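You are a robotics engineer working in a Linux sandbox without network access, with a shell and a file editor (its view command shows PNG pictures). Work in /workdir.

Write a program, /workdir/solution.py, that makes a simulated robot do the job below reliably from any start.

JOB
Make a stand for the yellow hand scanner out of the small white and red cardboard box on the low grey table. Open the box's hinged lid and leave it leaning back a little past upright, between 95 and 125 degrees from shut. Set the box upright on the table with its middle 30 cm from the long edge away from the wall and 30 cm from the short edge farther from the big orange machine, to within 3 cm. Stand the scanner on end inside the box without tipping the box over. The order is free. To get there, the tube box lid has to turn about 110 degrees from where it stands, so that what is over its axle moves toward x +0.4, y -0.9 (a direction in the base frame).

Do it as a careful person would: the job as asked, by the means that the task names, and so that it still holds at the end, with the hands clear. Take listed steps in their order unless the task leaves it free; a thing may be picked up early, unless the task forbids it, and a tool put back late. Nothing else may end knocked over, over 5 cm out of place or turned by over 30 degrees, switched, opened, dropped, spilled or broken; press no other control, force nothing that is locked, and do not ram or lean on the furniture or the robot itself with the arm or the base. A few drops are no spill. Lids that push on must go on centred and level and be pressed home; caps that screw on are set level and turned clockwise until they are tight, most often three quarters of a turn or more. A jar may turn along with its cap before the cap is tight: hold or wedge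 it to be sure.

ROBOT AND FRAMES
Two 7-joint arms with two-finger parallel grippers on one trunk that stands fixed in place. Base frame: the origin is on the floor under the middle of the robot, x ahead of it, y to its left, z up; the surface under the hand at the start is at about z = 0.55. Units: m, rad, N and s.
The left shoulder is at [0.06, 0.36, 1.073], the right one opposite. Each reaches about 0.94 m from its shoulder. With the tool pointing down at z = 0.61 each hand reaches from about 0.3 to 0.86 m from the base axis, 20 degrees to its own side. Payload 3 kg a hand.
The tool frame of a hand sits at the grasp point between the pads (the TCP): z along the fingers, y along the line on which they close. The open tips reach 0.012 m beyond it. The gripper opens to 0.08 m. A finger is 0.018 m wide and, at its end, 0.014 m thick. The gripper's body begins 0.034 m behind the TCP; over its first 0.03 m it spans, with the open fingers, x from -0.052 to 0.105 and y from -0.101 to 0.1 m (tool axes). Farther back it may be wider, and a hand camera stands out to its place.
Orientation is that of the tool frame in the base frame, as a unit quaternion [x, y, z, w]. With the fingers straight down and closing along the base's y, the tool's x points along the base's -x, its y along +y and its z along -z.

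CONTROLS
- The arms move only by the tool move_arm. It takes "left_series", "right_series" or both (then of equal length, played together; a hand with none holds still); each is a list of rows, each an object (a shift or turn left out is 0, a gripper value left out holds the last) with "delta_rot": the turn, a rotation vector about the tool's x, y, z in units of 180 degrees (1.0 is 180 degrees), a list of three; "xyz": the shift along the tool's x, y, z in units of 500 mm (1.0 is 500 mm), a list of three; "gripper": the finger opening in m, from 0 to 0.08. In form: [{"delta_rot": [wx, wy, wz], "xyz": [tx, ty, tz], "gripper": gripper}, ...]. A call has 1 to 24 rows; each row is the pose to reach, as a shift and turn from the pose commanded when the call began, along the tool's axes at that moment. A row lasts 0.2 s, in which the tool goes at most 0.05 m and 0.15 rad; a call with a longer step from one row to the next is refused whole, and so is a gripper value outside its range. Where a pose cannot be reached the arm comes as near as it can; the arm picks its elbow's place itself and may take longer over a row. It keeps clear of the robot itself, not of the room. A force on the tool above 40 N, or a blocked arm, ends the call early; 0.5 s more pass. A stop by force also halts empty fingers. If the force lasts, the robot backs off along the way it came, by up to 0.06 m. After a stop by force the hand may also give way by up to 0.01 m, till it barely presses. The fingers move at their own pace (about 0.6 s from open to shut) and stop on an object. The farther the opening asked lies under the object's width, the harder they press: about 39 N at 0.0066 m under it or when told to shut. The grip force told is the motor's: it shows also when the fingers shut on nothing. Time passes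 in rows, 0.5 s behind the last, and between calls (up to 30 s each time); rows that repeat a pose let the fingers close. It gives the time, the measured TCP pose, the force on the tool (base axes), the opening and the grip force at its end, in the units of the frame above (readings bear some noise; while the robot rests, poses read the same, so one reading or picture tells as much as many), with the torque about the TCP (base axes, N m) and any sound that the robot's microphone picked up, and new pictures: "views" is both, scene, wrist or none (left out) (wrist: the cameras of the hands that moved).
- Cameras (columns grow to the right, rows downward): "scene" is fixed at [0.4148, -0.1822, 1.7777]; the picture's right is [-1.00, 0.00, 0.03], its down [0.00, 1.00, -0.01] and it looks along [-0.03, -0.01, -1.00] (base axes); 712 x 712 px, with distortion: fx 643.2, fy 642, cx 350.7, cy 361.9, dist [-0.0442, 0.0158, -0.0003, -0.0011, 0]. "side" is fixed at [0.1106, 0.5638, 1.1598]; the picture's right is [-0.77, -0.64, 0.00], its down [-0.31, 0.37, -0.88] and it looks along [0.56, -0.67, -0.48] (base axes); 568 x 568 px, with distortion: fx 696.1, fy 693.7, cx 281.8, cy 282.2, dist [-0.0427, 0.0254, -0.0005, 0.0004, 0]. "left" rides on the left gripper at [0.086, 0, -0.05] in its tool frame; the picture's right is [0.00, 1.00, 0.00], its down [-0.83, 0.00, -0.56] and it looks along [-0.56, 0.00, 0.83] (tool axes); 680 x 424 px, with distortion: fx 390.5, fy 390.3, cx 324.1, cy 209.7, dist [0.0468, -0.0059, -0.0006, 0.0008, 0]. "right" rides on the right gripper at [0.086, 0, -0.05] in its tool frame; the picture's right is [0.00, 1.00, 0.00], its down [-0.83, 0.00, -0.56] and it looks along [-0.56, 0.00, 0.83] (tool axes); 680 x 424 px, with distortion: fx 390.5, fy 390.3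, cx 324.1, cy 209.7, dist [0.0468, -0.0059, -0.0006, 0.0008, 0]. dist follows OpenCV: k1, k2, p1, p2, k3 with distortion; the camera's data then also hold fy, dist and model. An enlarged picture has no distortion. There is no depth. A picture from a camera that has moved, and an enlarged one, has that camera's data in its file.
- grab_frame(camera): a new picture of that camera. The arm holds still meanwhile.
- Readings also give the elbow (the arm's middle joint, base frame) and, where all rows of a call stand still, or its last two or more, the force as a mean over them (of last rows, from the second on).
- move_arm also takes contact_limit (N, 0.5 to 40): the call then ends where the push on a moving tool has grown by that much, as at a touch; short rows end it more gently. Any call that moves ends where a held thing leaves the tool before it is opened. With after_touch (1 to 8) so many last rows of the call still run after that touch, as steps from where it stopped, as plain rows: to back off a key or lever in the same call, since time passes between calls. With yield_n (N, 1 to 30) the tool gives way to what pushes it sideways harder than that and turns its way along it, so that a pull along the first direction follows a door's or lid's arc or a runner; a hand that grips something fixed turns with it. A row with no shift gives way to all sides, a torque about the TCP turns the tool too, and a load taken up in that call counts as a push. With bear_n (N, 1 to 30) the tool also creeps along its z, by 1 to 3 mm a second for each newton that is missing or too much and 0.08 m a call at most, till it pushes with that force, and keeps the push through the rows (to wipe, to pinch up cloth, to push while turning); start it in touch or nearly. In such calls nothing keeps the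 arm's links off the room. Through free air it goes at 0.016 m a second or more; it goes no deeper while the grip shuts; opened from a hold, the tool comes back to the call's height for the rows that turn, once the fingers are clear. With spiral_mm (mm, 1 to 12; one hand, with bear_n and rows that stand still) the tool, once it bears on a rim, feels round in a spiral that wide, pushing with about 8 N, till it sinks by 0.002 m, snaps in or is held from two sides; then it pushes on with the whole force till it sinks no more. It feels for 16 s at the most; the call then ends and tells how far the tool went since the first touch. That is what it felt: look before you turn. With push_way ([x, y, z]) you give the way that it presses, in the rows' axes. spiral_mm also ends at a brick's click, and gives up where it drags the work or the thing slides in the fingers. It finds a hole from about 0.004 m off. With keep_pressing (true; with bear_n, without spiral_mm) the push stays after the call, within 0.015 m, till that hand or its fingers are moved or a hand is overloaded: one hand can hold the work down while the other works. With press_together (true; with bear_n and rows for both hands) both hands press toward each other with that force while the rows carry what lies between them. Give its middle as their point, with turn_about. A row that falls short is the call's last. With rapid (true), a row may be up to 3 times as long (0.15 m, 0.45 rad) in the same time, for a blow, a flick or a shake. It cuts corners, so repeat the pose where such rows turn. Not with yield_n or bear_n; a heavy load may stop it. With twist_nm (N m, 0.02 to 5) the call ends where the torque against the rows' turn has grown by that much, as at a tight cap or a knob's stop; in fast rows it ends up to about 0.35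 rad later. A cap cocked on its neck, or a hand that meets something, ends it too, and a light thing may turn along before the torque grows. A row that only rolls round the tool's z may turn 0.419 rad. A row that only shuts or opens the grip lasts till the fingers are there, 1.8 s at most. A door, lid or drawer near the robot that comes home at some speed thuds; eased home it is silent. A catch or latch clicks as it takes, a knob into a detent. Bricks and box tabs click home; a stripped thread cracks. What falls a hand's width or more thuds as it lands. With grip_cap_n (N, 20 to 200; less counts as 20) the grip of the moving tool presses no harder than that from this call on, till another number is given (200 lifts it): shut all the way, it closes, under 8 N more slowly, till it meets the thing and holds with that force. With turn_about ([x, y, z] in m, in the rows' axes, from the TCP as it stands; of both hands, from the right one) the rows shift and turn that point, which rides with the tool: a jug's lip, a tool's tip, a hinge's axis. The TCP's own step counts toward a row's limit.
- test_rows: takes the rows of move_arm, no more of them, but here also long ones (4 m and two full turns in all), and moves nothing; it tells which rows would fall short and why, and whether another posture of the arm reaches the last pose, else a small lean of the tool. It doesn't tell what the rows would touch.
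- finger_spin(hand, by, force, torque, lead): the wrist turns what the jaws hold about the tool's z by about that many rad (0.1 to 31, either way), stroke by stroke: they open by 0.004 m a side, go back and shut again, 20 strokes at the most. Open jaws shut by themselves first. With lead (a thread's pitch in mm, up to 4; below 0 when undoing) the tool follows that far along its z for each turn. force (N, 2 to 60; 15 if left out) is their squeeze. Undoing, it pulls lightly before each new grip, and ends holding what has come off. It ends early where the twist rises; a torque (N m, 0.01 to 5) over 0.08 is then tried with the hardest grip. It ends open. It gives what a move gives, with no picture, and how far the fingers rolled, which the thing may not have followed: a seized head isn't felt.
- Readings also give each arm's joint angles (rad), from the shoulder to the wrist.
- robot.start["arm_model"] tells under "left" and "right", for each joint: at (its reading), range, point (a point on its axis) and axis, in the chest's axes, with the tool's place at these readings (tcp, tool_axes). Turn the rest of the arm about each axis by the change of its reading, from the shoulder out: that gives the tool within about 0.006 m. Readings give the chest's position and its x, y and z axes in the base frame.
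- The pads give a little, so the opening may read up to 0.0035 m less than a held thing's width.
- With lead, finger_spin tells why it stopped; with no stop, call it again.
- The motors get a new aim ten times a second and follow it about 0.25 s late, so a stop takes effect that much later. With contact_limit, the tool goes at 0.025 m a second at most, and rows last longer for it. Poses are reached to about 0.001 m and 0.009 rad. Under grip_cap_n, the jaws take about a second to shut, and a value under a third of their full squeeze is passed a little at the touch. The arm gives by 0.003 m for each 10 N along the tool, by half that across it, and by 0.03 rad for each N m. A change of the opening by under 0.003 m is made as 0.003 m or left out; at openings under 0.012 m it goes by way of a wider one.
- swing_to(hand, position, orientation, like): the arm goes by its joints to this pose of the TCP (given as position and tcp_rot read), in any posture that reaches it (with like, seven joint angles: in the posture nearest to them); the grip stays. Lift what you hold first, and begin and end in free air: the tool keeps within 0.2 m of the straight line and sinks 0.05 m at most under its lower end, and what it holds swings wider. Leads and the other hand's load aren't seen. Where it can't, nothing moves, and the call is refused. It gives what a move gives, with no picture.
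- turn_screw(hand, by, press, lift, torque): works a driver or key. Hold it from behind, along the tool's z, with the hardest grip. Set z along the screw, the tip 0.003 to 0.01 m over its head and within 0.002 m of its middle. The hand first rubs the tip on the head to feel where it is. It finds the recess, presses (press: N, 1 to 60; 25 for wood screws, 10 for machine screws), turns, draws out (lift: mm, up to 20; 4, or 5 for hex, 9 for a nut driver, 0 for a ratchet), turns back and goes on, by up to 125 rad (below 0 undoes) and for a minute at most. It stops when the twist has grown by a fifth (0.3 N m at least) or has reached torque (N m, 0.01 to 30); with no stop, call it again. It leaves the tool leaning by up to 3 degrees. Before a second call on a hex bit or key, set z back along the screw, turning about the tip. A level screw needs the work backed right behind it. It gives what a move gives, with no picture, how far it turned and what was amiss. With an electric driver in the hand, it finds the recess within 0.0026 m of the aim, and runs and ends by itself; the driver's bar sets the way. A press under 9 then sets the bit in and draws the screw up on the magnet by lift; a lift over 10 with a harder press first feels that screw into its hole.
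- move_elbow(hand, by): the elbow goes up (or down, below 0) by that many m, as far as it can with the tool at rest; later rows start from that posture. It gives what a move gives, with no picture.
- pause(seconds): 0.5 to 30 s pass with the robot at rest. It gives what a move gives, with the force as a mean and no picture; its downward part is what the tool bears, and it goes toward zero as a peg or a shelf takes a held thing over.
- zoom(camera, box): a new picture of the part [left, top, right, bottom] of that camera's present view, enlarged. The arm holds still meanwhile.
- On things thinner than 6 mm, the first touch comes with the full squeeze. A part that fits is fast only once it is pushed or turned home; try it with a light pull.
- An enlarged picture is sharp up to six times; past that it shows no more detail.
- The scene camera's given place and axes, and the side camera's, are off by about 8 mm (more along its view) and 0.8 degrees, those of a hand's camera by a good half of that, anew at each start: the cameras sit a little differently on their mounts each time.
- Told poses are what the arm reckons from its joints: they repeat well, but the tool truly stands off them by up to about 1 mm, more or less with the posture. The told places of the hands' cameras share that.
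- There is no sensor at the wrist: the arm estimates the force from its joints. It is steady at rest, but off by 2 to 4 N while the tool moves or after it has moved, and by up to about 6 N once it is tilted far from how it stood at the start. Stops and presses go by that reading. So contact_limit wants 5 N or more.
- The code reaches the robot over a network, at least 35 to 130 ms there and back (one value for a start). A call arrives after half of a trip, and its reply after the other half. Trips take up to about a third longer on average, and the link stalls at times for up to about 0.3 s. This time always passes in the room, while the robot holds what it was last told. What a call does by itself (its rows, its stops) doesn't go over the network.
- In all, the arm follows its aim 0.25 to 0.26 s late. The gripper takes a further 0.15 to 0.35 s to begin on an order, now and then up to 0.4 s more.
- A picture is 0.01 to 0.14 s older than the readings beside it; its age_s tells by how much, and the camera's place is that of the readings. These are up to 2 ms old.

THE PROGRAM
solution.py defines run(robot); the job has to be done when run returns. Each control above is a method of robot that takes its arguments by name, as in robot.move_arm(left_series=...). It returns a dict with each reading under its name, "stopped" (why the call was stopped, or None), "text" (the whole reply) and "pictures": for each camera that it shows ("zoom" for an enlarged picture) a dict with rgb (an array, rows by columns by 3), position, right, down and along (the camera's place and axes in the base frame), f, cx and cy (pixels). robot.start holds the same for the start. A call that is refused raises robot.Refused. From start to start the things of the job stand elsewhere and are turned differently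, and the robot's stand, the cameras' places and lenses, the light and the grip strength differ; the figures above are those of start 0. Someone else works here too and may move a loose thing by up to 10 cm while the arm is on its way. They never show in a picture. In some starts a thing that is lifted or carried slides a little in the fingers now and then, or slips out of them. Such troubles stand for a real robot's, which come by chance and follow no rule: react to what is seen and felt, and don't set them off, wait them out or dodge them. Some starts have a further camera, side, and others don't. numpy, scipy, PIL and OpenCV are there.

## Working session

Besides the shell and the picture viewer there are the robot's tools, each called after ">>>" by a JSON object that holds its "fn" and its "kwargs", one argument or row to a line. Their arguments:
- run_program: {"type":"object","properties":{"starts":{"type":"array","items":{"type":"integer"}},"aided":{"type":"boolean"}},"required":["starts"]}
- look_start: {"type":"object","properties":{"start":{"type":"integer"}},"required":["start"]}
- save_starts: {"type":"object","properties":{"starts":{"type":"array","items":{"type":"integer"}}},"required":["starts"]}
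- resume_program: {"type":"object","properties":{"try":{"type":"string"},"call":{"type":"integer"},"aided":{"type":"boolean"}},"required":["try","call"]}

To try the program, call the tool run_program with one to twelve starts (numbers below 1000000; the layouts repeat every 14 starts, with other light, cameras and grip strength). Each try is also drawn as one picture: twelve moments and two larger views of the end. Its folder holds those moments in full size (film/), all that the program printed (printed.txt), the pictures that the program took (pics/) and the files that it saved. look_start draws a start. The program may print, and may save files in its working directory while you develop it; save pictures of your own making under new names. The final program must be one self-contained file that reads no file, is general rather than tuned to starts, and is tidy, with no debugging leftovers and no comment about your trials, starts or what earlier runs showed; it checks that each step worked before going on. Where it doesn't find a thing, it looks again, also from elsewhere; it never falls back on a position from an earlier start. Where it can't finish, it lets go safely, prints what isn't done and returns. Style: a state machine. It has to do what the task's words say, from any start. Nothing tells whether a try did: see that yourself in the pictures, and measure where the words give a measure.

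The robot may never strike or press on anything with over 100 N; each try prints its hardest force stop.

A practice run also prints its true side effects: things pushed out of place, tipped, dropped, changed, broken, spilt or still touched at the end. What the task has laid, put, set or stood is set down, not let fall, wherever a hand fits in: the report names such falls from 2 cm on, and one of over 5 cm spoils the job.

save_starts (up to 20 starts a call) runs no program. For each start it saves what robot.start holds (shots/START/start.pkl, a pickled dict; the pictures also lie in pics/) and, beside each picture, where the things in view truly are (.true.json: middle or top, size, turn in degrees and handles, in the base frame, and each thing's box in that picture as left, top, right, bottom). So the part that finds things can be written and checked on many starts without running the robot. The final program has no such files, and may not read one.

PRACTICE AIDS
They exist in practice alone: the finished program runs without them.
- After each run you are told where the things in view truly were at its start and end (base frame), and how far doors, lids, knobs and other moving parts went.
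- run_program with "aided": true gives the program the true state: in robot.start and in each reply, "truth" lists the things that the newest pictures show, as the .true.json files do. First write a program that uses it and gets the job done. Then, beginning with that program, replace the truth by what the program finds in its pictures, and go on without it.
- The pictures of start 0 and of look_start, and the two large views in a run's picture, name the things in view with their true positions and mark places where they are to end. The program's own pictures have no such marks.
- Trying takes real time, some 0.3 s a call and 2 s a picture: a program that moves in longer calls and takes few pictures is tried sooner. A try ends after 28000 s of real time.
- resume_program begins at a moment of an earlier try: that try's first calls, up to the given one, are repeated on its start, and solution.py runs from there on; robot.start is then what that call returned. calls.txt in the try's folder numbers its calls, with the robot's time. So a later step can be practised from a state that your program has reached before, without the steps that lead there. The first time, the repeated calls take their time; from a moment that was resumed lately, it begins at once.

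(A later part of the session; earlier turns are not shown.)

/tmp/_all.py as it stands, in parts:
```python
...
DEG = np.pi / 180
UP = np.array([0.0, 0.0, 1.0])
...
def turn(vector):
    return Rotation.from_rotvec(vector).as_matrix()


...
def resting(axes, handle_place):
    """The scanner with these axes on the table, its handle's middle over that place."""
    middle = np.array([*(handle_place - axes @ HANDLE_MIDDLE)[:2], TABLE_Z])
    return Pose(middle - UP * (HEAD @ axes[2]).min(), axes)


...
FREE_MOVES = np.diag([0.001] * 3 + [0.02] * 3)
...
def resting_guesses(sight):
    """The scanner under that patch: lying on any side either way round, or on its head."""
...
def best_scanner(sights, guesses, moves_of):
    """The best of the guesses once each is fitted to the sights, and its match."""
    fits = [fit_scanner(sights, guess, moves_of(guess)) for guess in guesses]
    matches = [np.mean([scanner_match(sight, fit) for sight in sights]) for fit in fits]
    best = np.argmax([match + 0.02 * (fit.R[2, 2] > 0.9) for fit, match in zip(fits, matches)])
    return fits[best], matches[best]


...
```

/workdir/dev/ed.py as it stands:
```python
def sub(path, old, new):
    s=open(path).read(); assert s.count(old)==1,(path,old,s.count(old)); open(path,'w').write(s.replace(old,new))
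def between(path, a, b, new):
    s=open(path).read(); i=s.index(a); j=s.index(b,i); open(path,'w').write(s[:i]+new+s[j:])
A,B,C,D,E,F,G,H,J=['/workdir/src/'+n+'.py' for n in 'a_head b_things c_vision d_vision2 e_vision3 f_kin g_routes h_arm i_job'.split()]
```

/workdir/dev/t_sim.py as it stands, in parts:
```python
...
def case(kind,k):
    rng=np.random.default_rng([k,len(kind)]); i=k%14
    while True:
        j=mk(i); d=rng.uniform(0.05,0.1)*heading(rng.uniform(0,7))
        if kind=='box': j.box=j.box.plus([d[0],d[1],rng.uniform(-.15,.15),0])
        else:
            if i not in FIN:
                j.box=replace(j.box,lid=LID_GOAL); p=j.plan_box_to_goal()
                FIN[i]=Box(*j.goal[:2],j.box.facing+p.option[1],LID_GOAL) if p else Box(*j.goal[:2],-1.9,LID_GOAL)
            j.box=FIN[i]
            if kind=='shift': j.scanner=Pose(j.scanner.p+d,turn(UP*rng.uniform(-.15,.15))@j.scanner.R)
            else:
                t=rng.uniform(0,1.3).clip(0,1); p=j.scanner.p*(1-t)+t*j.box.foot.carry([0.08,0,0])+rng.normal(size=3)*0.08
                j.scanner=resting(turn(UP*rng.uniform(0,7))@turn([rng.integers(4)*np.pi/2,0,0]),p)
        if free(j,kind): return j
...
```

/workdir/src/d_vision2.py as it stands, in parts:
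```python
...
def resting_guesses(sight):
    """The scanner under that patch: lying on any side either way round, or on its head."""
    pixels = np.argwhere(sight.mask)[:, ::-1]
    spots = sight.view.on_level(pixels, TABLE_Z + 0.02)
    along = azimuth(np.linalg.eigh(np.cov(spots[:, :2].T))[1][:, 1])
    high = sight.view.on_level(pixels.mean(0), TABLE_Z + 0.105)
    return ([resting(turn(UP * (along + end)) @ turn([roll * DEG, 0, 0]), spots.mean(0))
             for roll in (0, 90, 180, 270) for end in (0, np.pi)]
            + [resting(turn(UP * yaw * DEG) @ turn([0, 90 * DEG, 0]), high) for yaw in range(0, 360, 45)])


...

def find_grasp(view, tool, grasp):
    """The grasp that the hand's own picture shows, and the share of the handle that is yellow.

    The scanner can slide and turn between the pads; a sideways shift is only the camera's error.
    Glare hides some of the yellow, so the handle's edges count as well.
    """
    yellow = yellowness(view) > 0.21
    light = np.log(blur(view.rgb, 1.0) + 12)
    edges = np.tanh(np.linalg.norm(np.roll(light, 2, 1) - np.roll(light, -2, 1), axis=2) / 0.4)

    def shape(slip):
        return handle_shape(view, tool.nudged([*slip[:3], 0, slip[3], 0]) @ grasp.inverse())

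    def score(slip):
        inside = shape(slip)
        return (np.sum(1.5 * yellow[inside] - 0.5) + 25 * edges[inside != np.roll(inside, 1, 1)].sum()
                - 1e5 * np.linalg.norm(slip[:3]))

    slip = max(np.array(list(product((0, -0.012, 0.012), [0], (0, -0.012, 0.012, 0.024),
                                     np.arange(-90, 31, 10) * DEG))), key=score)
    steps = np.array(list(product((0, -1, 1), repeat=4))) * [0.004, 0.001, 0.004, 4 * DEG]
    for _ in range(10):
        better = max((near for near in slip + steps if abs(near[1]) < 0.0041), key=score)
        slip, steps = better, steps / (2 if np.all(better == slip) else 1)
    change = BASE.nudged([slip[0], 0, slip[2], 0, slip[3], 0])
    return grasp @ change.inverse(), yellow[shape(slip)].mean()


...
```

```bash
cd /workdir && cat src/i_job.py
```

```text
# --------------------------------------------------------------------------
# The job
# --------------------------------------------------------------------------

class State(Enum):
    SURVEY = auto()
    INSPECT = auto()
    CHOOSE = auto()
    DRAG_BOX = auto()
    OPEN_LID = auto()
    MOVE_BOX = auto()
    PICK_SCANNER = auto()
    STAND_SCANNER = auto()
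    LAY_SCANNER_ASIDE = auto()
    CLEAR_HANDS = auto()
    RECOVER = auto()
    GIVE_UP = auto()
    END = auto()


class Part(Enum):
    LID = "open the lid to between 95 and 125 degrees"
    BOX = "set the box at its place"
    SCANNER = "stand the scanner in the box"


MOST_SETBACKS = 15
MOST_STEPS = 150
FAIR_MATCH, CLEAR_MATCH = 0.65, 0.85
NEARBY = np.array([0, 15, -15, 30, -30]) * DEG
LID_ANGLES = np.array([0, 15, 30, 45, 60, 75, 90, 100, 110, 120, 135, 150]) * DEG
NEARLY_SHUT = 25 * DEG


class Job:
    """What is known of the room, and one method for each state; each returns the next state."""

    def __init__(self, robot):
        self.robot = robot
        self.arms = [Arm(robot, "left"), Arm(robot, "right")]
        self.arm = None             # The working arm; the other one waits at home.
        self.table = self.box = self.scanner = None
        self.edges_measured = False
        self.watched = None         # The idle hand's picture of the box, and what hid parts of it.
        self.plan = None
        self.after_pick = None
        self.grasp = None           # The tool in the scanner's axes while it is held.
        self.away = np.zeros(3)     # The shift that frees the hand from its present work.

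    def work(self):
        state, steps, setbacks = State.SURVEY, 0, 0
        while state is not State.END:
            steps += 1
            if steps > MOST_STEPS or setbacks > MOST_SETBACKS:
                state = State.GIVE_UP
            try:
                state = getattr(self, state.name.lower())()
            except (Setback, self.robot.Refused) as trouble:
                print(f"Setback in {state.name}: {trouble}")
                state, setbacks = State.RECOVER, setbacks + 1

    # ---- What is known

    @property
    def goal(self):
        return self.table.carry([GOAL_FROM_EDGES, -GOAL_FROM_EDGES, 0])

    def other(self, arm):
        return self.arms[arm is self.arms[0]]

    def room(self, arm):
        return furniture(self.table) + self.other(arm).obstacles()

    def undone(self):
        """The parts of the job that the last look did not show as done."""
        if self.box is None or self.scanner is None:
            return list(Part)
        stands = holds(self.box, self.scanner) and abs(self.scanner.R[2, 0]) > np.cos(12 * DEG)
        lid_margin, box_margin = (3 * DEG, 0.007) if stands else (6 * DEG, 0.015)
        done = {Part.LID: abs(self.box.lid - LID_GOAL) < LID_TOLERANCE - lid_margin,
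                Part.BOX: np.linalg.norm(self.box.foot.p - self.goal) < GOAL_TOLERANCE - box_margin,
                Part.SCANNER: stands}
        return [part for part in Part if not done[part]]

    # ---- Getting about

    def travel(self, pose, posture, things=(TRAVEL_FLOOR,), load=NO_BALLS):
        """Take the working arm by its joints to that pose and posture."""
        arm = self.arm
        way = joint_way(arm.chain, arm.joints, posture, [*self.room(arm), *things], load, self.table)
        require(way, "there is no clear way for the arm")
        for via in way[:-1]:
            require(arm.swing(arm.chain.pose(via), via), "the arm was stopped on its way")
        require(arm.swing(pose, posture), "the arm was stopped on its way")

    def begin(self, plan, **how):
        self.travel(plan.route.approach[0], plan.posture, **how)

    def withdraw(self):
        """Bring the hand from its work up to where it can travel."""
        away, self.away = self.away, np.zeros(3)
        self.arm.follow(retreat(self.arm.aim, away), 0.02)

    def send_home(self):
        if self.arm and self.arm.pose.gap(self.arm.home)[0] > 0.01:
            self.travel(self.arm.home, self.arm.home_joints)

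    def take_over(self, arm):
        if arm is not self.arm:
            self.send_home()
            self.arm = arm

    def set_down(self, pose, away):
        """Lower the scanner toward that pose of the tool till it is felt to bear, then let go."""
        arm = self.arm
        require(arm.has_scanner(), "the scanner is not in the hand")
        bears = not arm.follow([pose.shifted(-UP * 0.02)], 0.003, contact_limit=6)
        require(bears, "the scanner met nothing to rest on")
        self.scanner, self.grasp, self.away = arm.pose @ self.grasp.inverse(), None, away
        arm.grip(0.07)
        self.withdraw()

    # ---- Looking

    def view_from(self, target, distance, sides, lean, aside=0.0):
        """A picture of the target from the first of the sides that suits the arm, or None."""
        def route_of(side):
            return Route([looking(self.arm.camera, target, distance, side, lean, aside)])

        plan = self.best_plan([self.arm], route_of, [(0.05 * k, s) for k, s in enumerate(sides)])
        if not plan:
            return None
        self.begin(plan)
        return self.arm.look()

    def wide_views(self):
        """Pictures from all cameras as they stand, then from a hand over each part of the table."""
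        for camera in ("scene", "left", "right", "side"):
            if camera in self.robot.start["pictures"]:
                yield View(self.robot.grab_frame(camera=camera)["pictures"][camera])
        if self.table is not None:
            for arm, x in product(self.arms, (-0.15, 0.15)):
                self.take_over(arm)
                view = self.view_from(self.goal + [x, 0.12 * arm.outward, 0], 0.45,
                                      np.pi + 3 * NEARBY, 20 * DEG)
                if view:
                    yield view

    def spot_box(self, view):
        """Seek the box in this picture, near where it was; how well its lid matches."""
        box = fit_box(view, self.box, self.box.lid == 0)
        if print_match(view, box) < CLEAR_MATCH:
            found, _ = find_box(view, box.foot.p, 0.14, ALL_ROUND, LID_ANGLES)
            box = max(box, found or box, key=partial(print_match, view))
        if box.lid < 4 * DEG:
            box = fit_box(view, replace(box, lid=0), True)
        match = print_match(view, box)
        if match > FAIR_MATCH:
            self.box = box
        return match

    def view_box(self, swings=(40, -40), lean=0, aside=0.0):
        """A picture that shows the lid: from these angles off its front, or else from elsewhere."""
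        tries = [(0.26, swings, lean, aside), (0.3, np.negative(swings), 10, 0), (0.36, swings, 30, 0),
                 *((0.36, [swing], -10, 0) for swing in (0, 90, -90, 180))]
        best_match, best_view, best_box = FAIR_MATCH, None, None
        for distance, swings, lean, aside in tries:
            middle = self.box.lid_at(self.box.lid).carry([LID_LENGTH / 2, 0, 0])
            front, usual = (self.box.facing, -10) if self.box.lid > 50 * DEG else (np.pi, 10)
            sides = [front + swing * DEG + near for near in NEARBY for swing in swings]
            view = self.view_from(middle, distance, sides, (usual + lean) * DEG, aside)
            match = self.spot_box(view) if view else 0.0
            if match > best_match:
                best_match, best_view, best_box = match, view, self.box
            if match > CLEAR_MATCH:
                break
        self.box = best_box
        require(best_view, "the box is not where it was")
        return best_view

    def calibrate(self):
        """Learn how the working hand's camera sits on its mount."""
        views = [self.view_box([45], -5, 0.05), self.view_box([0], 20), self.view_box([-45], 0, -0.05)]
        mount, box = fit_mount(views, self.box)
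        require(all(print_match(view, box) > FAIR_MATCH for view in views), "the box has been moved")
        self.arm.mount, self.box = mount, box

    def measure_edges(self):
        """Find the two edges that the goal is measured from, from over the table's corner."""
        for inward in (0.13, 0.08, 0.18):
            view = self.view_from(self.table.carry([inward, -inward, 0]), 0.5,
                                  np.array([180, 135, 225, 90, 270]) * DEG, 25 * DEG)
            if view:
                table, seen = find_table(view, self.table, 0.04, np.arange(-3, 3.1, 0.5) * DEG, 0.002)
                if seen > 0.1:
                    self.table, self.edges_measured = table, True
                    return
        raise Setback("the table's edges do not show")

    def view_scanner(self):
        """Find the scanner near where it was; it takes two views unless it lies button up."""
        inside = holds(self.box, self.scanner)
        front, lean = (self.box.facing, 0.0) if inside else (np.pi, 20 * DEG)
        swings = (50, -50, 0, 100, -100, 25) if inside else (0, 70, -70, 140, -140, 35)
        place, sights = self.scanner.carry(HANDLE_MIDDLE), []
        for distance, swing in zip(np.repeat([0.3, 0.42], 3), swings):
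            view = self.view_from(place, distance, front + swing * DEG + NEARBY, lean)
            scanner, match, sight = find_scanner(view, place, 0.3) if view else (None, 0.0, None)
            if match < 0.4:
                continue
            sights.append(sight)
            whole = view.shows(view.pixels(scanner.carry(HANDLE))).all()
            if match < 0.93 or scanner.R[2, 2] < 0.9 or not whole:
                if len(sights) < 2:
                    place = scanner.carry(HANDLE_MIDDLE)
                    continue
                scanner, match = best_scanner(sights[-2:], resting_guesses(sight), lambda _: FREE_MOVES)
            if match > 0.75:
                self.scanner = scanner
                return
        self.scanner = None
        raise Setback("the scanner is not where it was")

    def check_box_stayed(self, load=NO_BALLS):
        """The idle hand's camera tells whether the box has been moved since it was inspected."""
        earlier, balls = self.watched
        alike = likeness(earlier, self.other(self.arm).look(), self.box.corners,
                         np.vstack([balls, self.arm.balls(load)]))
        require(alike is None or alike > 0.55, "the box has been moved")

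    def check_lid_below(self):
        """The working hand's camera, just over the shut box, tells the same."""
        view = self.arm.look()
        seen = fit_box(view, self.box, True)
        require(print_match(view, seen) > 0.45 and seen.foot.gap(self.box.foot)[0] < 0.006,
                "the box has been moved")

    def check_scanner_below(self):
        """Just over the lying scanner, it tells whether that has been moved."""
        sights = scanner_sights(self.arm.look(), self.scanner.carry(HANDLE_MIDDLE), 0.06)
        require(sights, "the scanner has been moved")
        seen, match = best_scanner(sights[:1], [self.scanner], table_moves)
        require(match > 0.6 and self.scanner.gap(seen)[0] < 0.01, "the scanner has been moved")

    def check_grasp(self):
        """See that the scanner is still in the hand; how far it has slipped since the last check."""
        arm = self.arm
        require(arm.has_scanner(), "the scanner is not in the hand")
        grasp, match = find_grasp(arm.look(), arm.pose, self.grasp)
        ends = [HEAD_MIDDLE, -HEAD_MIDDLE]
        slip = np.linalg.norm(grasp.local(ends) - self.grasp.local(ends), axis=1).max()
        if match < 0.75 or slip < 0.008:
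            return 0.0
        self.grasp = grasp
        return slip

    # ---- Planning

    def best_plan(self, arms, route_of, options, things=()):
        """The cheapest plan; an option is a penalty followed by the arguments of `route_of`."""
        best = Plan()
        for (penalty, *option), arm in product(sorted(options, key=lambda o: o[0]), arms):
            penalty += 0.3 * (arm is not self.arm)
            if penalty < best.cost:
                route = route_of(*option)
                cost, posture = rate_route(arm.chain, arm.joints, route, [*self.room(arm), *things])
                best = min(best, Plan(cost + penalty, arm, posture, route, option))
        return best

    def places_round_box(self):
        places = [self.box.foot.p + reach * heading(way)
                  for reach, way in product((0.08, 0.15), ALL_ROUND[::4])]
        return [place for place in places if inland(self.table, place) > 0.11]

    def plan_lid(self, box, tilts=(40, 30, 22)):
        """The swing of the lid, if the box has room to give way to it."""
        pushed = box.foot.nudged([-0.025, 0, 0, 0, 0, 0])
        cramped = (inland(self.table, pushed.p) < 0.05
                   or gaps([pushed], BOX_BALLS, furniture(self.table))[0] < 0)
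        if cramped and box.lid < NEARLY_SHUT:
            return Plan()
        lean = DEG if box.lid < LID_GOAL else -DEG
        options = [(0.015 * (40 - tilt) + 0.1 * in_front, lean * tilt, in_front)
                   for tilt, in_front in product(tilts, (False, True))]
        return self.best_plan(self.arms, partial(lid_route, box), options, scanner_blocks(self.scanner))

    def plan_drag(self):
        """A slide of the shut box to where its lid is easy to open."""
        best = Plan()
        for place in sorted(self.places_round_box(), key=lambda p: np.linalg.norm(p - self.goal)):
            then = self.plan_lid(Box(*place[:2], self.box.facing, 0.0)).cost
            options = [(then + 0.01 * abs(lean), place, side, lean * DEG)
                       for side, lean in product(ALL_ROUND[::3], (0, 20, -20))]
            if then < best.cost:
                best = min(best, self.best_plan(self.arms, partial(drag_route, self.box), options,
                                                scanner_blocks(self.scanner)))
            if best.cost < 1.2:
                break
        return best

    def plan_carry(self, place, facing):
        spin = wrap(facing - self.box.facing)
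        options = [(0.1 * abs(way) + 25 * lift, place, way, pinch, lift) for way, pinch, lift
                   in product({spin, spin - 2 * np.pi * np.sign(spin)}, PINCHES, (0.01, 0.055))]
        return self.best_plan(self.arms, partial(box_route, self.box), options,
                              scanner_blocks(self.scanner))

    def plan_stand(self, box, arm, grasp):
        options = [(5 * forward + 0.5 * abs(side), forward, side)
                   for forward, side in product((0, 0.01, 0.018, 0.023), NEARBY)]
        return self.best_plan([arm], partial(stand_route, box, grasp), options, box_blocks(box))

    def plan_lay(self, box, arm, grasp, upright=False):
        """A free spot for the scanner, well away from the box and from the box's goal."""
        spots = [self.table.carry([x, -y, 0])
                 for x, y in product((0.1, 0.2, 0.3, 0.4), (0.08, 0.15, 0.25, 0.35))]
        about = np.pi * (grasp.R[0, 0] < 0)
        options = [(0.003 * abs(way - 190) + 3 * max(0.3 - np.linalg.norm(spot - box.foot.p), 0),
                    spot, way * DEG + about, np.pi / 2 if upright else about)
                   for spot, way in product(spots, (190, 140, 240, 90, 280))
                   if min(np.linalg.norm(spot - p) for p in (self.goal, box.foot.p)) > 0.21]
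        return self.best_plan([arm], partial(lay_route, grasp), options, box_blocks(box))

    def plan_pick(self, arms, box, grasps, then):
        """The best way to pick the scanner up, given the plan `then(box, arm, grasp)` that follows."""
        best = Plan()
        rolls = [roll for roll in np.arange(4) * np.pi / 2
                 if (self.scanner @ scanner_grasp(roll, 0, 0)).R[2, 2] < 0.5]
        for (side, tilt), arm, roll in product(grasps, arms, rolls):
            grasp = scanner_grasp(roll, side * DEG, tilt * DEG)
            pick = self.best_plan([arm], partial(pick_route, self.scanner, box),
                                  [(0.01 * abs(tilt - 35) + 0.003 * side, grasp)], box_blocks(box))
            if pick < best:
                best = min(best, replace(pick, cost=pick.cost + then(box, arm, grasp).cost))
        return best

    def plan_pick_to_stand(self, arms, box):
        return self.plan_pick(arms, box, STANDING_GRASPS, self.plan_stand)

    def plan_pick_to_lay(self, box):
        return self.plan_pick(self.arms, box, MOVING_GRASPS, self.plan_lay)

    def plan_box_to_goal(self):
        """The carry that leaves the box facing the side from which a hand can bring the scanner."""
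        best = Plan()
        for helper, angle in product(self.arms, (120, 140, 100)):
            facing = azimuth(self.goal - helper.chain.points[0]) + angle * DEG * helper.outward
            then = self.plan_pick_to_stand([helper], Box(*self.goal[:2], facing, LID_GOAL)).cost
            if then < best.cost:
                carry = self.plan_carry(self.goal, facing)
                best = min(best, replace(carry, cost=carry.cost + then))
        return best

    def plan_box_aside(self):
        """A carry that makes enough room round the scanner to pick it up."""
        places = sorted(self.places_round_box(), key=lambda p: -np.linalg.norm(p - self.scanner.p))
        for place in places[:6]:
            if self.plan_pick_to_lay(replace(self.box, x=place[0], y=place[1])):
                if carry := self.plan_carry(place, self.box.facing):
                    return carry
        return Plan()

    def ways_on(self, part):
        """Plans toward that part of the job with their states, the most direct first."""
        if part is Part.LID:
            yield State.OPEN_LID, self.plan_lid(self.box)
            if self.box.lid < NEARLY_SHUT:
                yield State.DRAG_BOX, self.plan_drag()
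            yield State.OPEN_LID, self.plan_lid(self.box, (16, 10))
        elif part is Part.BOX:
            yield State.MOVE_BOX, self.plan_box_to_goal()
        else:
            yield State.STAND_SCANNER, self.plan_pick_to_stand(self.arms, self.box)
        yield State.LAY_SCANNER_ASIDE, self.plan_pick_to_lay(self.box)
        if part is not Part.LID:
            yield State.MOVE_BOX, self.plan_box_aside()

    # ---- States

    def survey(self):
        """With the arms out of the way, find the table, the box and the scanner roughly."""
        if self.table is None:
            for arm in self.arms:
                require(arm.follow([arm.home], 0.045, grip=0.08), "the arm was stopped on its way")
                arm.home_joints = arm.joints
        self.send_home()
        for view in self.wide_views():
            if self.table is None:
                table, seen = find_table(view, AHEAD, 0.2, np.arange(-12, 13, 1.5) * DEG, 0.004)
                if seen < 0.07:
                    continue
                self.table = table
            for lids in ([0], LID_ANGLES[4::2]):
                if self.box is None:
                    box, match = find_box(view, self.goal, 0.36, ALL_ROUND, lids)
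                    self.box = box if match > 0.7 else None
            if self.scanner is None:
                scanner, match, _ = find_scanner(view, self.goal + 0.02 * UP, 0.5)
                self.scanner = scanner if match > 0.82 else None
            if self.box and self.scanner:
                return State.INSPECT if self.arm else State.CHOOSE
        raise Setback("the table, the box or the scanner does not show")

    def inspect(self):
        """Look closely at the scanner and the box with the working hand's camera."""
        if self.box is None or self.scanner is None:
            return State.SURVEY
        if self.arm.mount is None:
            self.calibrate()
        if not self.edges_measured:
            self.measure_edges()
        self.view_scanner()
        self.view_box()
        self.watched = self.other(self.arm).look(), self.arm.balls()
        return State.CHOOSE

    def choose(self):
        """Plan the next deed; an arm that takes over looks for itself first."""
        undone = self.undone()
        if not undone:
            return State.CLEAR_HANDS
        state, self.plan = next(((s, p) for s, p in self.ways_on(undone[0]) if p), (None, None))
        require(self.plan, f"neither arm can {undone[0].value}")
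        if self.plan.arm is not self.arm:
            self.take_over(self.plan.arm)
            return State.INSPECT
        if state in (State.STAND_SCANNER, State.LAY_SCANNER_ASIDE):
            self.after_pick = state
            return State.PICK_SCANNER
        return state

    def drag_box(self):
        arm, route = self.arm, self.plan.route
        _, hover, press = route.approach
        self.begin(self.plan)
        require(arm.follow([hover], 0.015, grip=0.08), "the hand was stopped over the box")
        self.check_box_stayed()
        touched = not arm.follow([press.shifted(-UP * 0.006)], 0.002, contact_limit=5)
        require(touched, "the fingers did not meet the lid")
        arm.follow([arm.aim.shifted(route.work[0].p - press.p)], 0.01,
                   bear_n=6, push_way=(-UP @ arm.aim.R).tolist())
        self.box = Box(*arm.pose.p[:2], self.box.facing, 0.0)
        self.withdraw()
        return State.INSPECT

    def open_lid(self):
        arm, route = self.arm, self.plan.route
        _, hover, beside = route.approach
        self.begin(self.plan)
        require(arm.follow([hover], 0.02, grip=0.05), "the hand was stopped over the box")
        if self.box.lid == 0:
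            self.check_lid_below()
        self.check_box_stayed()
        require(arm.follow([beside], 0.01, contact_limit=8), "the fingers met the box too soon")
        self.check_box_stayed()
        self.away = route.away
        require(arm.follow(route.work, 0.006), "the fingers were stopped at the lid")
        self.box = replace(self.box, lid=LID_GOAL)
        self.withdraw()
        return State.INSPECT

    def move_box(self):
        arm, route = self.arm, self.plan.route
        self.begin(self.plan)
        arm.grip(0.04)
        for pose in route.approach[1:]:
            self.check_box_stayed()
            require(arm.follow([pose], 0.01, contact_limit=8), "the hand met the box too soon")
        arm.grip(0.0, grip_cap_n=25)
        in_hand = arm.pose.inverse() @ self.box.foot
        arrived = arm.follow(route.work[:-1], 0.012)
        arm.follow([arm.aim.shifted(UP * (route.work[-1].p - arm.aim.p))], 0.005, contact_limit=6)
        foot = arm.pose @ in_hand
        self.box = Box(*foot.p[:2], azimuth(foot.R[:, 0]), self.box.lid)
        arm.grip(0.03)
        require(arrived, "the box did not come all the way")
        self.withdraw()
        return State.INSPECT

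    def pick_scanner(self):
        arm, route, (grasp,) = self.arm, self.plan.route, self.plan.option
        _, hover, pick = route.approach
        self.begin(self.plan)
        require(arm.follow([hover], 0.02, grip=0.075), "the hand was stopped over the scanner")
        if holds(self.box, self.scanner):
            self.check_box_stayed()
        else:
            self.check_scanner_below()
        self.away = hover.p - pick.p
        require(arm.follow([pick], 0.01, contact_limit=8), "the fingers met the scanner too soon")
        arm.grip(0.0, grip_cap_n=200)
        require(arm.has_scanner(), "the fingers missed the scanner")
        self.grasp, self.away = grasp, np.zeros(3)
        require(arm.follow(route.work, 0.01), "the scanner did not come up")
        if self.check_grasp() > 0.012:
            self.set_down(pick, hover.p - pick.p)
            raise Setback("the scanner slid in the fingers")
        return self.after_pick

    def stand_scanner(self):
        """If the scanner slips on the way, this state begins anew with the changed grasp."""
        arm = self.arm
        plan = self.plan_stand(self.box, arm, self.grasp)
        require(plan, "there is no way into the box")
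        route = plan.route
        over, down = route.work
        self.begin(plan, things=[TABLE_TOP, *box_blocks(self.box)], load=route.load)
        for pose in (*route.approach, over):
            require(arm.follow([pose], 0.015), "the hand was stopped over the box")
            self.check_box_stayed(route.load)
            if self.check_grasp():
                return State.STAND_SCANNER
        require(arm.follow([down.shifted(UP * 0.03)], 0.01, contact_limit=8),
                "the scanner met the box's rim")
        self.set_down(down, route.away)
        return State.INSPECT

    def lay_scanner_aside(self):
        arm = self.arm
        self.check_grasp()
        plan = self.plan_lay(self.box, arm, self.grasp) or self.plan_lay(self.box, arm, self.grasp, True)
        require(plan, "there is no free spot for the scanner")
        route = plan.route
        down, = route.work
        require(arm.follow([raised(arm.aim, route.load)], 0.02), "the scanner did not come up")
        self.begin(plan, load=route.load)
        if self.check_grasp():
            return State.LAY_SCANNER_ASIDE
        require(arm.follow([down.shifted(UP * 0.05)], 0.02), "the hand was stopped over the table")
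        self.set_down(down, route.away)
        return State.INSPECT

    def clear_hands(self):
        self.send_home()
        self.check_box_stayed()
        print("Done: the scanner stands in the open box, and the box is at its place.")
        return State.END

    def recover(self):
        """After a setback: lay the scanner down if it is still held, else get the hand clear."""
        arm = self.arm
        if arm is None:
            return State.SURVEY
        if self.grasp is not None:
            arm.grip(0.0)
            if arm.has_scanner():
                return State.LAY_SCANNER_ASIDE
            lost = arm.pose @ self.grasp.inverse()
            self.scanner, self.grasp = resting(lost.R, lost.p), None
        if arm.width < 0.025:
            arm.grip(0.05)
        self.withdraw()
        return State.INSPECT

    def give_up(self):
        """Put down what the hand holds, take the hand away and tell what is not done."""
        arm = self.arm
        with suppress(Setback, self.robot.Refused):
            if self.grasp is not None and arm.has_scanner():
                self.set_down(arm.aim.shifted(UP * (TABLE_Z + 0.03 - arm.aim.p)), np.zeros(3))
            if arm:
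                self.withdraw()
                self.send_home()
        for part in self.undone():
            print(f"Not done: {part.value}.")
        return State.END


def run(robot):
    Job(robot).work()
```

```bash
cd /workdir && sed -i 's/rng.uniform(0,1.3).clip(0,1)/min(rng.uniform(0,1.3),1)/' dev/t_sim.py && cat dev/t_plan2.py dev/common.py && (OMP_NUM_THREADS=1 timeout 550 python3 dev/t_sim.py drop "range(0,80)" > /tmp/drop.txt 2>&1 & OMP_NUM_THREADS=1 timeout 550 python3 dev/t_sim.py box "range(0,80)" > /tmp/box.txt 2>&1; wait); wc -l /tmp/drop.txt /tmp/box.txt; grep -E "STUCK|LOOP|Error" /tmp/drop.txt /tmp/box.txt
```

```text
import sys, time, numpy as np
sys.path.insert(0,'dev')
from common import *
load_src(globals())
class R:
    def __init__(s,i): s.start=start_of(i)
def mk(i):
    j=Job(R(i)); T=truth_of(i)
    for a in j.arms:
        q=a.joints[None]
        for p in fill(a.pose,[a.home],0.02,0.05):
            for _ in range(3): q,_m=a.chain.step(q,p)
        a.joints=a.home_joints=q[0]; a.pose=a.aim=a.home
    t=T['low table']['top'] if 'top' in T['low table'] else T['low table']['centre']
    j.table=Pose(np.array([t[0]-0.3,t[1]+0.43,0.55]),np.eye(3))
    b,s=T['tube box'],T['hand scanner']
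    j.box=Box(*b['centre'][:2],(b['yaw']-90)*DEG,0.0); j.scanner=Pose(np.array(s['centre']),turn(UP*s['yaw']*DEG))
    return j
def show(p): return f"{p.cost:.2f} {p.arm and p.arm.hand} {[np.round(np.array(o,float),2).tolist() if not isinstance(o,(Pose,tuple)) else '' for o in p.option]}"
if __name__=='__main__':
    for i in range(14):
        j=mk(i); t=time.time(); p=j.plan_lid(j.box); print(i,show(p),'%.1fs'%(time.time()-t))
        if i in (4,6,8):
            if i==4: j.box=Box(.697,-.317,139*DEG,0)
            if i==6: j.box=Box(.664,-.193,-105*DEG,0)
            t=time.time(); print('   lid',show(j.plan_lid(j.box)),'drag',show(j.plan_drag()),'%.1fs'%(time.time()-t))
import pickle,json,glob,time,sys
import numpy as np
from PIL import Image
np.set_printoptions(precision=4,suppress=True,linewidth=200)
def load_src(ns,parts='abcdefghij'):
    code=''.join(open(f).read() for f in sorted(glob.glob('/workdir/src/*.py')) if f.split('/')[-1][0] in parts)
    open('/tmp/_all.py','w').write(code)
    exec(compile(code,'/tmp/_all.py','exec'),ns)
def truth_of(i):
    th={}
    for k in (i%14,i%14+14,i%14+28,i%14+42,i):
        for f in sorted(glob.glob(f'/workdir/shots/{k}/pics/*.true.json')):
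            for t in json.load(open(f))['things']: th[t['name']]=t
    return th
def start_of(i): return pickle.load(open(f'/workdir/shots/{i}/start.pkl','rb'))
def pic_of(path):
    p={k:np.array(v) if isinstance(v,list) else v for k,v in json.load(open(path[:-4]+'.json')).items()}
    p['rgb']=np.array(Image.open(path).convert('RGB')); return p
   80 /tmp/drop.txt
   54 /tmp/box.txt
  134 total
```

```bash
cd /workdir && head -40 /tmp/drop.txt; head -30 /tmp/box.txt; (OMP_NUM_THREADS=1 timeout 500 python3 dev/t_sim.py drop "range(80,240)" > /tmp/drop2.txt 2>&1 & OMP_NUM_THREADS=1 timeout 500 python3 dev/t_sim.py box "range(54,140)" > /tmp/box2.txt 2>&1; wait); wc -l /tmp/drop2.txt /tmp/box2.txt; grep -E "STUCK|LOOP|Error" /tmp/drop2.txt /tmp/box2.txt
```

```text
0 sc [ 0.32 -0.16] -83 z-0 box [ 0.3 -0.3] 77 tx0.30 STAND-l1.4 1s
1 sc [ 0.31 -0.13] 54 z-0 box [ 0.3 -0.3] 63 tx0.30 LAY-l1.5 STAND-l2.4 2s
2 sc [ 0.43 -0.05] 3 z-0 box [ 0.3 -0.3] 85 tx0.35 STAND-l1.2 1s
3 sc [ 0.06 -0.27] 71 z-0 box [ 0.3 -0.3] 80 tx0.30 STAND-l2.0 1s
4 sc [ 0.12 -0.26] 33 z-0 box [ 0.3 -0.3] 74 tx0.25 STAND-l2.3 1s
5 sc [ 0.33 -0.15] 18 z0 box [ 0.3 -0.3] 82 tx0.35 MOVE-r0.7 LAY-r0.9 MOVE-r1.4 STAND-l1.0 14s
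6 sc [ 0.16 -0.43] -115 z-0 box [ 0.3 -0.3] -110 tx0.30 STAND-r2.8 1s
7 sc [ 0.27 -0.04] 23 z1 box [ 0.3 -0.3] 103 tx0.30 STAND-l1.5 2s
8 sc [ 0.2  -0.12] 78 z-1 box [ 0.3 -0.3] 80 tx0.30 STAND-l2.3 1s
9 sc [ 0.4  -0.38] -163 z-0 box [ 0.3 -0.3] -114 tx0.30 LAY-r2.4 STAND-r1.2 4s
10 sc [ 0.23 -0.06] 149 z-1 box [ 0.3 -0.3] 77 tx0.30 STAND-l1.4 2s
11 sc [ 0.41 -0.09] -42 z-1 box [ 0.3 -0.3] 80 tx0.30 STAND-l1.2 2s
12 sc [ 0.13 -0.12] -66 z-1 box [ 0.3 -0.3] 65 tx0.35 STAND-l1.3 2s
13 sc [ 0.22 -0.3 ] 74 z1 box [ 0.3 -0.3] -117 tx0.25 STAND-r2.3 1s
14 sc [ 0.27 -0.06] -75 z1 box [ 0.3 -0.3] 77 tx0.30 STAND-l1.3 2s
15 sc [ 0.49 -0.04] 11 z1 box [ 0.3 -0.3] 63 tx0.30 STAND-l1.6 1s
16 sc [ 0.12 -0.24] -1 z0 box [ 0.3 -0.3] 85 tx0.35 STAND-l1.4 1s
17 sc [ 0.13 -0.28] 15 z0 box [ 0.3 -0.3] 80 tx0.30 STAND-l1.4 1s
18 sc [ 0.14 -0.22] -71 z0 box [ 0.3 -0.3] 74 tx0.25 STAND-r1.8 2s
19 sc [ 0.18 -0.18] 161 z1 box [ 0.3 -0.3] 82 tx0.35 LAY-r2.3rev STAND-l1.1 5s
20 sc [ 0.13 -0.22] 67 z1 box [ 0.3 -0.3] -110 tx0.30 STAND-r1.8 3s
21 sc [ 0.24 -0.14] -140 z0 box [ 0.3 -0.3] 103 tx0.30 STAND-l1.2 1s
22 sc [ 0.27 -0.17] -136 z0 box [ 0.3 -0.3] 80 tx0.30 STAND-l1.1 1s
23 sc [ 0.28 -0.43] -57 z-1 box [ 0.3 -0.3] -114 tx0.30 MOVE-r1.0 LAY-r0.8 MOVE-r1.3 STAND-r0.9 18s
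24 sc [ 0.29 -0.16] 12 z0 box [ 0.3 -0.3] 77 tx0.30 STAND-l1.5 0s
25 sc [ 0.23 -0.11] 1 z0 box [ 0.3 -0.3] 80 tx0.30 STAND-l1.4 2s
26 sc [ 0.18 -0.13] 130 z1 box [ 0.3 -0.3] 65 tx0.35 STAND-l3.0 0s
27 sc [ 0.15 -0.28] 163 z-0 box [ 0.3 -0.3] -117 tx0.25 MOVE-r0.9 LAY-r0.5 MOVE-r1.4 STAND-r1.0 12s
28 sc [ 0.12 -0.24] 142 z-1 box [ 0.3 -0.3] 77 tx0.30 STAND-l2.4 1s
29 sc [ 0.26 -0.13] -110 z-1 box [ 0.3 -0.3] 63 tx0.30 STAND-l1.0 2s
30 sc [ 0.43 -0.11] -44 z1 box [ 0.3 -0.3] 85 tx0.35 STAND-l1.5 1s
31 sc [ 0.19 -0.19] -97 z0 box [ 0.3 -0.3] 80 tx0.30 STAND-l1.1 1s
32 sc [ 0.27 -0.2 ] -129 z0 box [ 0.3 -0.3] 74 tx0.25 STAND-l1.4 1s
33 sc [ 0.21 -0.04] -117 z0 box [ 0.3 -0.3] 82 tx0.35 STAND-l1.0 1s
34 sc [ 0.12 -0.32] -171 z0 box [ 0.3 -0.3] -110 tx0.30 LAY-r1.8 STAND-r1.5 3s
35 sc [ 0.42 -0.1 ] -38 z1 box [ 0.3 -0.3] 103 tx0.30 STAND-l1.4 2s
36 sc [ 0.31 -0.21] 6 z-1 box [ 0.3 -0.3] 80 tx0.30 MOVE-r0.9 LAY-r0.7 MOVE-r1.4 STAND-l1.0 20s
37 sc [ 0.14 -0.23] 14 z-0 box [ 0.3 -0.3] -114 tx0.30 STAND-r1.9 1s
38 sc [ 0.21 -0.07] -144 z0 box [ 0.3 -0.3] 77 tx0.30 STAND-l1.1 1s
39 sc [ 0.31 -0.08] -2 z-1 box [ 0.3 -0.3] 80 tx0.30 STAND-l1.4 2s
0 sc [ 0.23 -0.11] -79 z1 box [ 0.24 -0.31] 111 tx0.30 OPEN-r0.5t40 MOVE-r1.7 STAND-l1.3 12s
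1 sc [ 0.37 -0.08] 74 z1 box [ 0.22 -0.12] -101 tx0.30 OPEN-l0.5t40 MOVE-l1.9 STAND-l0.9 6s
2 sc [ 0.26 -0.07] -9 z1 box [ 0.09 -0.31] -34 tx0.35 OPEN-r0.5t40 MOVE-r2.0 STAND-r1.5 10s
3 sc [ 0.05 -0.31] 112 z1 box [ 0.26 -0.09] 160 tx0.30 OPEN-r0.7t40 MOVE-r1.7 STAND-r0.8 9s
4 sc [ 0.13 -0.08] 47 z1 box [ 0.37 -0.32] 134 tx0.25 OPEN-r0.6t40 MOVE-r1.7 STAND-r1.2 10s
5 sc [ 0.12 -0.08] 73 z1 box [ 0.31 -0.39] -163 tx0.35 OPEN-r0.9t22 MOVE-r1.4 STAND-r0.9 13s
6 sc [ 0.12 -0.22] -105 z1 box [ 0.3 -0.4] -113 tx0.30 OPEN-r0.8t30 MOVE-r1.2 STAND-r0.8 14s
7 sc [ 0.23 -0.11] 75 z1 box [ 0.19 -0.29] 83 tx0.30 OPEN-l0.6t40 MOVE-l1.9 STAND-l1.5 4s
8 sc [ 0.13 -0.06] 172 z1 box [ 0.14 -0.42] 15 tx0.30 OPEN-r0.4t40 MOVE-r1.4 STAND-l1.0 12s
9 sc [ 0.06 -0.16] 7 z1 box [ 0.18 -0.34] -97 tx0.30 OPEN-r0.7t40 MOVE-r1.9 STAND-r1.6 7s
10 sc [ 0.15 -0.14] -141 z1 box [ 0.31 -0.23] 87 tx0.30 OPEN-l0.6t40 MOVE-l1.1 STAND-l0.5 13s
11 sc [ 0.37 -0.09] 116 z1 box [ 0.2  -0.27] 38 tx0.30 OPEN-l0.5t40 MOVE-l2.4 STAND-l1.8 3s
12 sc [ 0.13 -0.07] 117 z1 box [ 0.3  -0.27] -63 tx0.35 OPEN-r0.6t30 MOVE-r1.8 STAND-l1.0 10s
13 sc [ 0.16 -0.15] -26 z1 box [ 0.39 -0.13] -67 tx0.25 OPEN-r0.5t40 MOVE-r1.5 STAND-r1.1 12s
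14 sc [ 0.23 -0.11] -79 z1 box [ 0.22 -0.3 ] 113 tx0.30 OPEN-r0.5t40 MOVE-r1.7 STAND-l1.3 13s
15 sc [ 0.37 -0.08] 74 z1 box [ 0.2  -0.08] -107 tx0.30 OPEN-l0.5t40 MOVE-l1.9 STAND-l0.8 7s
16 sc [ 0.26 -0.07] -9 z1 box [ 0.18 -0.33] -29 tx0.35 OPEN-r0.5t40 MOVE-r2.0 STAND-r1.5 11s
17 sc [ 0.05 -0.31] 112 z1 box [ 0.26 -0.2 ] 144 tx0.30 OPEN-r0.5t40 MOVE-r1.5 STAND-r0.8 10s
18 sc [ 0.13 -0.08] 47 z1 box [ 0.35 -0.33] 147 tx0.25 OPEN-r0.6t40 MOVE-r1.7 STAND-r1.2 12s
19 sc [ 0.12 -0.08] 73 z1 box [ 0.17 -0.45] -164 tx0.35 DRAG-r0.9 OPEN-l0.6t40 MOVE-r1.4 STAND-l1.1 16s
20 sc [ 0.12 -0.22] -105 z1 box [ 0.33 -0.54] -110 tx0.30 DRAG-r1.7 OPEN-r0.5t30 MOVE-r1.2 STAND-r0.8 17s
21 sc [ 0.23 -0.11] 75 z1 box [ 0.15 -0.28] 92 tx0.30 OPEN-r0.5t40 MOVE-r2.5 STAND-l2.1 4s
22 sc [ 0.13 -0.06] 172 z1 box [ 0.09 -0.37] 7 tx0.30 OPEN-r0.4t40 MOVE-r1.4 STAND-l1.0 12s
23 sc [ 0.06 -0.16] 7 z1 box [ 0.07 -0.37] -102 tx0.30 OPEN-l1.1t22 MOVE-l2.4 STAND-l1.3 7s
24 sc [ 0.15 -0.14] -141 z1 box [ 0.45 -0.16] 89 tx0.30 OPEN-l1.2t40 MOVE-l1.7 STAND-l0.5 12s
25 sc [ 0.37 -0.09] 116 z1 box [ 0.18 -0.22] 51 tx0.30 OPEN-l0.5t40 MOVE-l2.3 STAND-l1.8 3s
26 sc [ 0.13 -0.07] 117 z1 box [ 0.22 -0.4 ] -67 tx0.35 OPEN-r0.6t30 MOVE-r1.6 STAND-l1.0 10s
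27 sc [ 0.16 -0.15] -26 z1 box [ 0.35 -0.29] -79 tx0.25 OPEN-r1.0t22 MOVE-r1.5 STAND-r1.1 12s
28 sc [ 0.23 -0.11] -79 z1 box [ 0.07 -0.28] 120 tx0.30 OPEN-r0.6t40 MOVE-r1.9 STAND-l1.3 13s
29 sc [ 0.37 -0.08] 74 z1 box [ 0.27 -0.16] -101 tx0.30 OPEN-l0.7t40 MOVE-l1.9 STAND-l0.8 6s
   83 /tmp/drop2.txt
   52 /tmp/box2.txt
  135 total
/tmp/drop2.txt:85 sc [ 0.45 -0.27] -109 z-1 box [ 0.3 -0.3] 63 tx0.30 STUCK:SCANNER 2s
/tmp/drop2.txt:107 sc [ 0.24 -0.44] 23 z-1 box [ 0.3 -0.3] -114 tx0.30 STUCK:SCANNER 1s
/tmp/drop2.txt:121 sc [ 0.25 -0.44] 21 z-1 box [ 0.3 -0.3] -114 tx0.30 STUCK:SCANNER 1s
/tmp/drop2.txt:152 sc [ 0.42 -0.21] -141 z0 box [ 0.3 -0.3] 65 tx0.35 STUCK:SCANNER 1s
/tmp/drop2.txt:159 sc [ 0.39 -0.13] 127 z1 box [ 0.3 -0.3] 82 tx0.35 STUCK:SCANNER 1s
```

```bash
cd /workdir && cat > /tmp/e1.py <<'EOF'
import sys; sys.path.insert(0,'dev')
from ed import *
sub(D,'''    return ([resting(turn(UP * (along + end)) @ turn([roll * DEG, 0, 0]), spots.mean(0))
             for roll in (0, 90, 180, 270) for end in (0, np.pi)]
            + [resting(turn(UP * yaw * DEG) @ turn([0, 90 * DEG, 0]), high) for yaw in range(0, 360, 45)])
''','''    lying = [turn(UP * (along + end)) @ turn([0, -head_up * DEG, 0]) @ turn([roll * DEG, 0, 0])
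             for roll, head_up in ((0, 0), (90, 6), (180, 0), (270, 6)) for end in (0, np.pi)]
    standing = [turn(UP * yaw * DEG) @ turn([0, 90 * DEG, 0]) for yaw in range(0, 360, 45)]
    return ([resting(axes, spots.mean(0)) for axes in lying]
            + [resting(axes, high) for axes in standing])
''')
sub(D,'''def find_grasp(''','''def locate_scanner(sights):
    """The scanner's pose from several sights, and its match: at rest, unless it clearly leans."""
    guesses = resting_guesses(sights[-1])
    level, level_match = best_scanner(sights, guesses, table_moves)
    free, free_match = best_scanner(sights, guesses, lambda _: FREE_MOVES)
    return (free, free_match) if free_match > level_match + 0.04 else (level, level_match)


def find_grasp(''')
sub(J,'''best_scanner(sights[-2:], resting_guesses(sight), lambda _: FREE_MOVES)''','''locate_scanner(sights[-2:])''')
EOF
python3 /tmp/e1.py; cat dev/debug.py; cat dev/t_v.py dev/ev.sh dev/sc.sh; ls runs
```

```text
# ======== development only ========
import time as _time, pickle as _pickle
np.set_printoptions(precision=4, suppress=True, linewidth=200)
_T = {}
_LOG = open('trace.txt', 'w', buffering=1); _print = print
def print(*a):
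    _print(*a, file=_LOG)
    if not str(a[0]).startswith(' '): _print(*a)
_VIEWS = []
def _fmt(v):
    if isinstance(v, Box): return f"Box({v.x:.4f},{v.y:.4f},f={wrap(v.facing)/DEG:.1f},lid={v.lid/DEG:.1f})"
    if isinstance(v, Pose): return f"Pose({v.p},x={np.round(v.R[:,0],3)},z={np.round(v.R[:,2],2)})"
    if isinstance(v, Plan): return f"Plan({v.cost:.2f},{v.arm and v.arm.hand},q={v.posture if v.posture is None else np.round(v.posture,2)},{[_fmt(o) for o in v.option]})"
    if isinstance(v, View): return "view"
    if isinstance(v, float): return f"{v:.3f}"
    return str(v)
def _truth():
    out = ''
    b, l, s = _T.get('tube box'), _T.get('tube box lid'), _T.get('hand scanner')
    if b: out += f" TRUE box {b['centre']} f={wrap((b['yaw']-90)*DEG)/DEG:.0f} tilt {b['tilt']} lid {l and l.get('now')}"
    if s: out += f" sc {s['centre']} yaw {s['yaw']} tilt {s['tilt']}"
    return out
class _Robot:
    def __init__(self, robot): self._r = robot; self.start = robot.start; self.Refused = robot.Refused; self.n = 0
    def __getattr__(self, name):
        f = getattr(self._r, name)
        def call(**kw):
            self.n += 1
            r = f(**kw)
            if r.get('truth'):
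                for t in r['truth']: _T[t['name']] = t
            if r.get('stopped'): print('     call', self.n, name, 'STOPPED', r['stopped'])
            if name == 'swing_to':
                d = np.array(r[kw['hand'] + '_joint angles']) - kw['like']
                if np.abs(d).max() > 0.3: print('     call', self.n, 'swing off like', np.round(d, 2))
            if name == 'grab_frame':
                _VIEWS.append((self.n, kw['camera'], r['pictures'][kw['camera']], dict(_T), [(a.hand, a.pose.p, a.pose.R, a.mount) for a in _JOB[0].arms]))
            self.t = r.get('time') or self.__dict__.get('t')
            for line in r.get('text', '').split('\n'):
                if 'sound' in line.lower() or 'thud' in line.lower(): print('     call', self.n, line[:200])
            return r
        return call
_JOB = []
def _trace(name, show):
    f = getattr(Job, name)
    def g(self, *a, **k):
        t = _time.time()
        if not _JOB: _JOB.append(self)
        try: r = f(self, *a, **k)
        except Setback as e:
            print(f"  [{self.robot.n}] {name} raised {e}"); raise
        print(f"  [{self.robot.n} t={self.robot.__dict__.get('t')}] {name} -> {_fmt(r)} {show(self, *a)} ({_time.time()-t:.1f}s)")
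        return r
    setattr(Job, name, g)
_box = lambda j, *a: _fmt(j.box) + _truth()
_sc = lambda j, *a: _fmt(j.scanner) + _truth()
_SKIP = ()
def _g(j):
    return 'none' if j.grasp is None else f"grasp p={j.grasp.p} tilt={np.arcsin(j.grasp.R[0,2])/DEG:.1f} w={j.arm.width} " + _truth()
_SHOW = dict(spot_box=lambda j, v: f'm={print_match(v, j.box):.2f} ' + _box(j), view_scanner=_sc, calibrate=lambda j: f"{j.arm.hand} {j.arm.mount} " + _box(j),
             measure_edges=lambda j: f"goal {j.goal} yaw {azimuth(j.table.R[:,0])/DEG:.1f}", check_grasp=_g,
             choose=lambda j: _fmt(j.plan), set_down=lambda j, *a: _fmt(j.scanner),
             survey=lambda j: _fmt(j.table) + _fmt(j.box) + _fmt(j.scanner))
for _s in State:
    if hasattr(Job, _s.name.lower()): _SHOW.setdefault(_s.name.lower(), lambda j: '')
for _n, _s in _SHOW.items(): _trace(_n, _s)
def _spy(name, show):
    f = globals()[name]
    def g(*a, **k):
        r = f(*a, **k); print('      ', name, show(r, *a)); return r
    globals()[name] = g
_spy('likeness', lambda r, *a: _fmt(r if r is None else float(r)))
_spy('best_scanner', lambda r, s, g, m: f"{len(s)} views, {len(g)} guesses: {r[1]:.3f} {_fmt(r[0])}")
_spy('fit_mount', lambda r, v, b: [round(float(print_match(x, r[1])), 2) for x in v])
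def _fg(r, v, tool, g):
    e = tool @ r[0].inverse(); n = tool @ g.inverse(); t = _T.get('hand scanner')
    return f"held {r[1]:.2f} dp {np.round(1000*n.local(e.p),1)} tilt {np.arctan2(g.R[0,2],g.R[0,0])/DEG:.1f}>{np.arctan2(r[0].R[0,2],r[0].R[0,0])/DEG:.1f} true dp {t and np.round(1000*n.local(t['centre']),1)} true tilt {t and t['tilt']}"
_spy('find_grasp', _fg)
_spy('find_table', lambda r, *a: f"seen {r[1]:.2f}")
_spy('find_box', lambda r, *a: f"{_fmt(r[0])} {r[1]:.2f}")
_run = run
def run(robot):
    try: _run(_Robot(robot))
    finally: _pickle.dump(_VIEWS, open('views.pkl', 'wb'))
import sys, pickle, numpy as np, cv2
sys.path.insert(0,'dev')
from common import *
load_src(globals())
run, calls = sys.argv[1], [int(c) for c in sys.argv[2:]]
V = pickle.load(open(f'runs/{run}/views.pkl','rb'))
ims=[]
for n, cam, pic, T, arms in V:
    if n in calls:
        im = np.ascontiguousarray(np.asarray(pic['rgb'])[..., ::-1]).copy()
        if im.shape[:2]!=(424,680):
            s=424/im.shape[0]; im=cv2.resize(im,None,fx=s,fy=s); im=np.pad(im,((0,0),(0,680-im.shape[1]),(0,0)))
        cv2.putText(im, f'{n} {cam}', (5,20), 0, 0.7, (0,255,0), 2); ims.append(im)
while len(ims)%2: ims.append(ims[0]*0)
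cv2.imwrite('view/v.png', np.vstack([np.hstack(ims[k:k+2]) for k in range(0,len(ims),2)]))
#!/bin/sh
# short account of runs
for d in "$@"; do echo "== $d"; f=$d/trace.txt; [ -f $f ] || f=$d/printed.txt
grep -E "raised|STOPPED|likeness|-> False|open_lid ->|move_box ->|choose ->|thud|swing off|pick_scanner ->|lay_scanner|Not done|drag" $f | grep -v "changed by as much" | sed -E 's/,q=\[[^]]*\]//; s/Pose\([^)]*\)//; s/ sc \[.*//; s/^ +//; s/State\.//; s/ t=[0-9.]+//' | cut -c1-150 | awk '/^likeness/{printf "L%s ",$2; next}{print}'
done
#!/bin/sh
# scanner part of a trace
awk '/choose -> State.PICK/{on=1} on' $1/trace.txt | grep -E "held|raised|STOPPED|choose|set_down|view_scanner|1 guesses|thud|check_grasp" | sed -E 's/,q=\[[^]]*\]//; s/TRUE box [^s]*sc/TRUE/; s/^ +//; s/State\.//; s/ t=[0-9.]+//; s/-> None //; s/: the force on the tool changed.*//; s/grasp p=.*TRUE/TRUE/; s/,z=\[[^]]*\]//g; s/ \([0-9.]+s\)//; s/find_held_scanner/held/' | cut -c1-${3:-170} | head -${2:-30}
002_start10
003_start10
004_start10
005_start10
008_start10
009_start10
010_start0
010_start1
010_start2
010_start3
010_start4
010_start5
010_start6
011_start11
011_start12
011_start13
011_start4
011_start6
011_start7
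011_start8
011_start9
012_start4
012_start6
012_start7
012_start9
013_start14
013_start15
013_start16
013_start17
013_start18
013_start19
013_start20
013_start21
013_start22
013_start23
013_start24
013_start25
014_start26
014_start27
014_start28
014_start29
014_start30
014_start31
014_start32
014_start33
```

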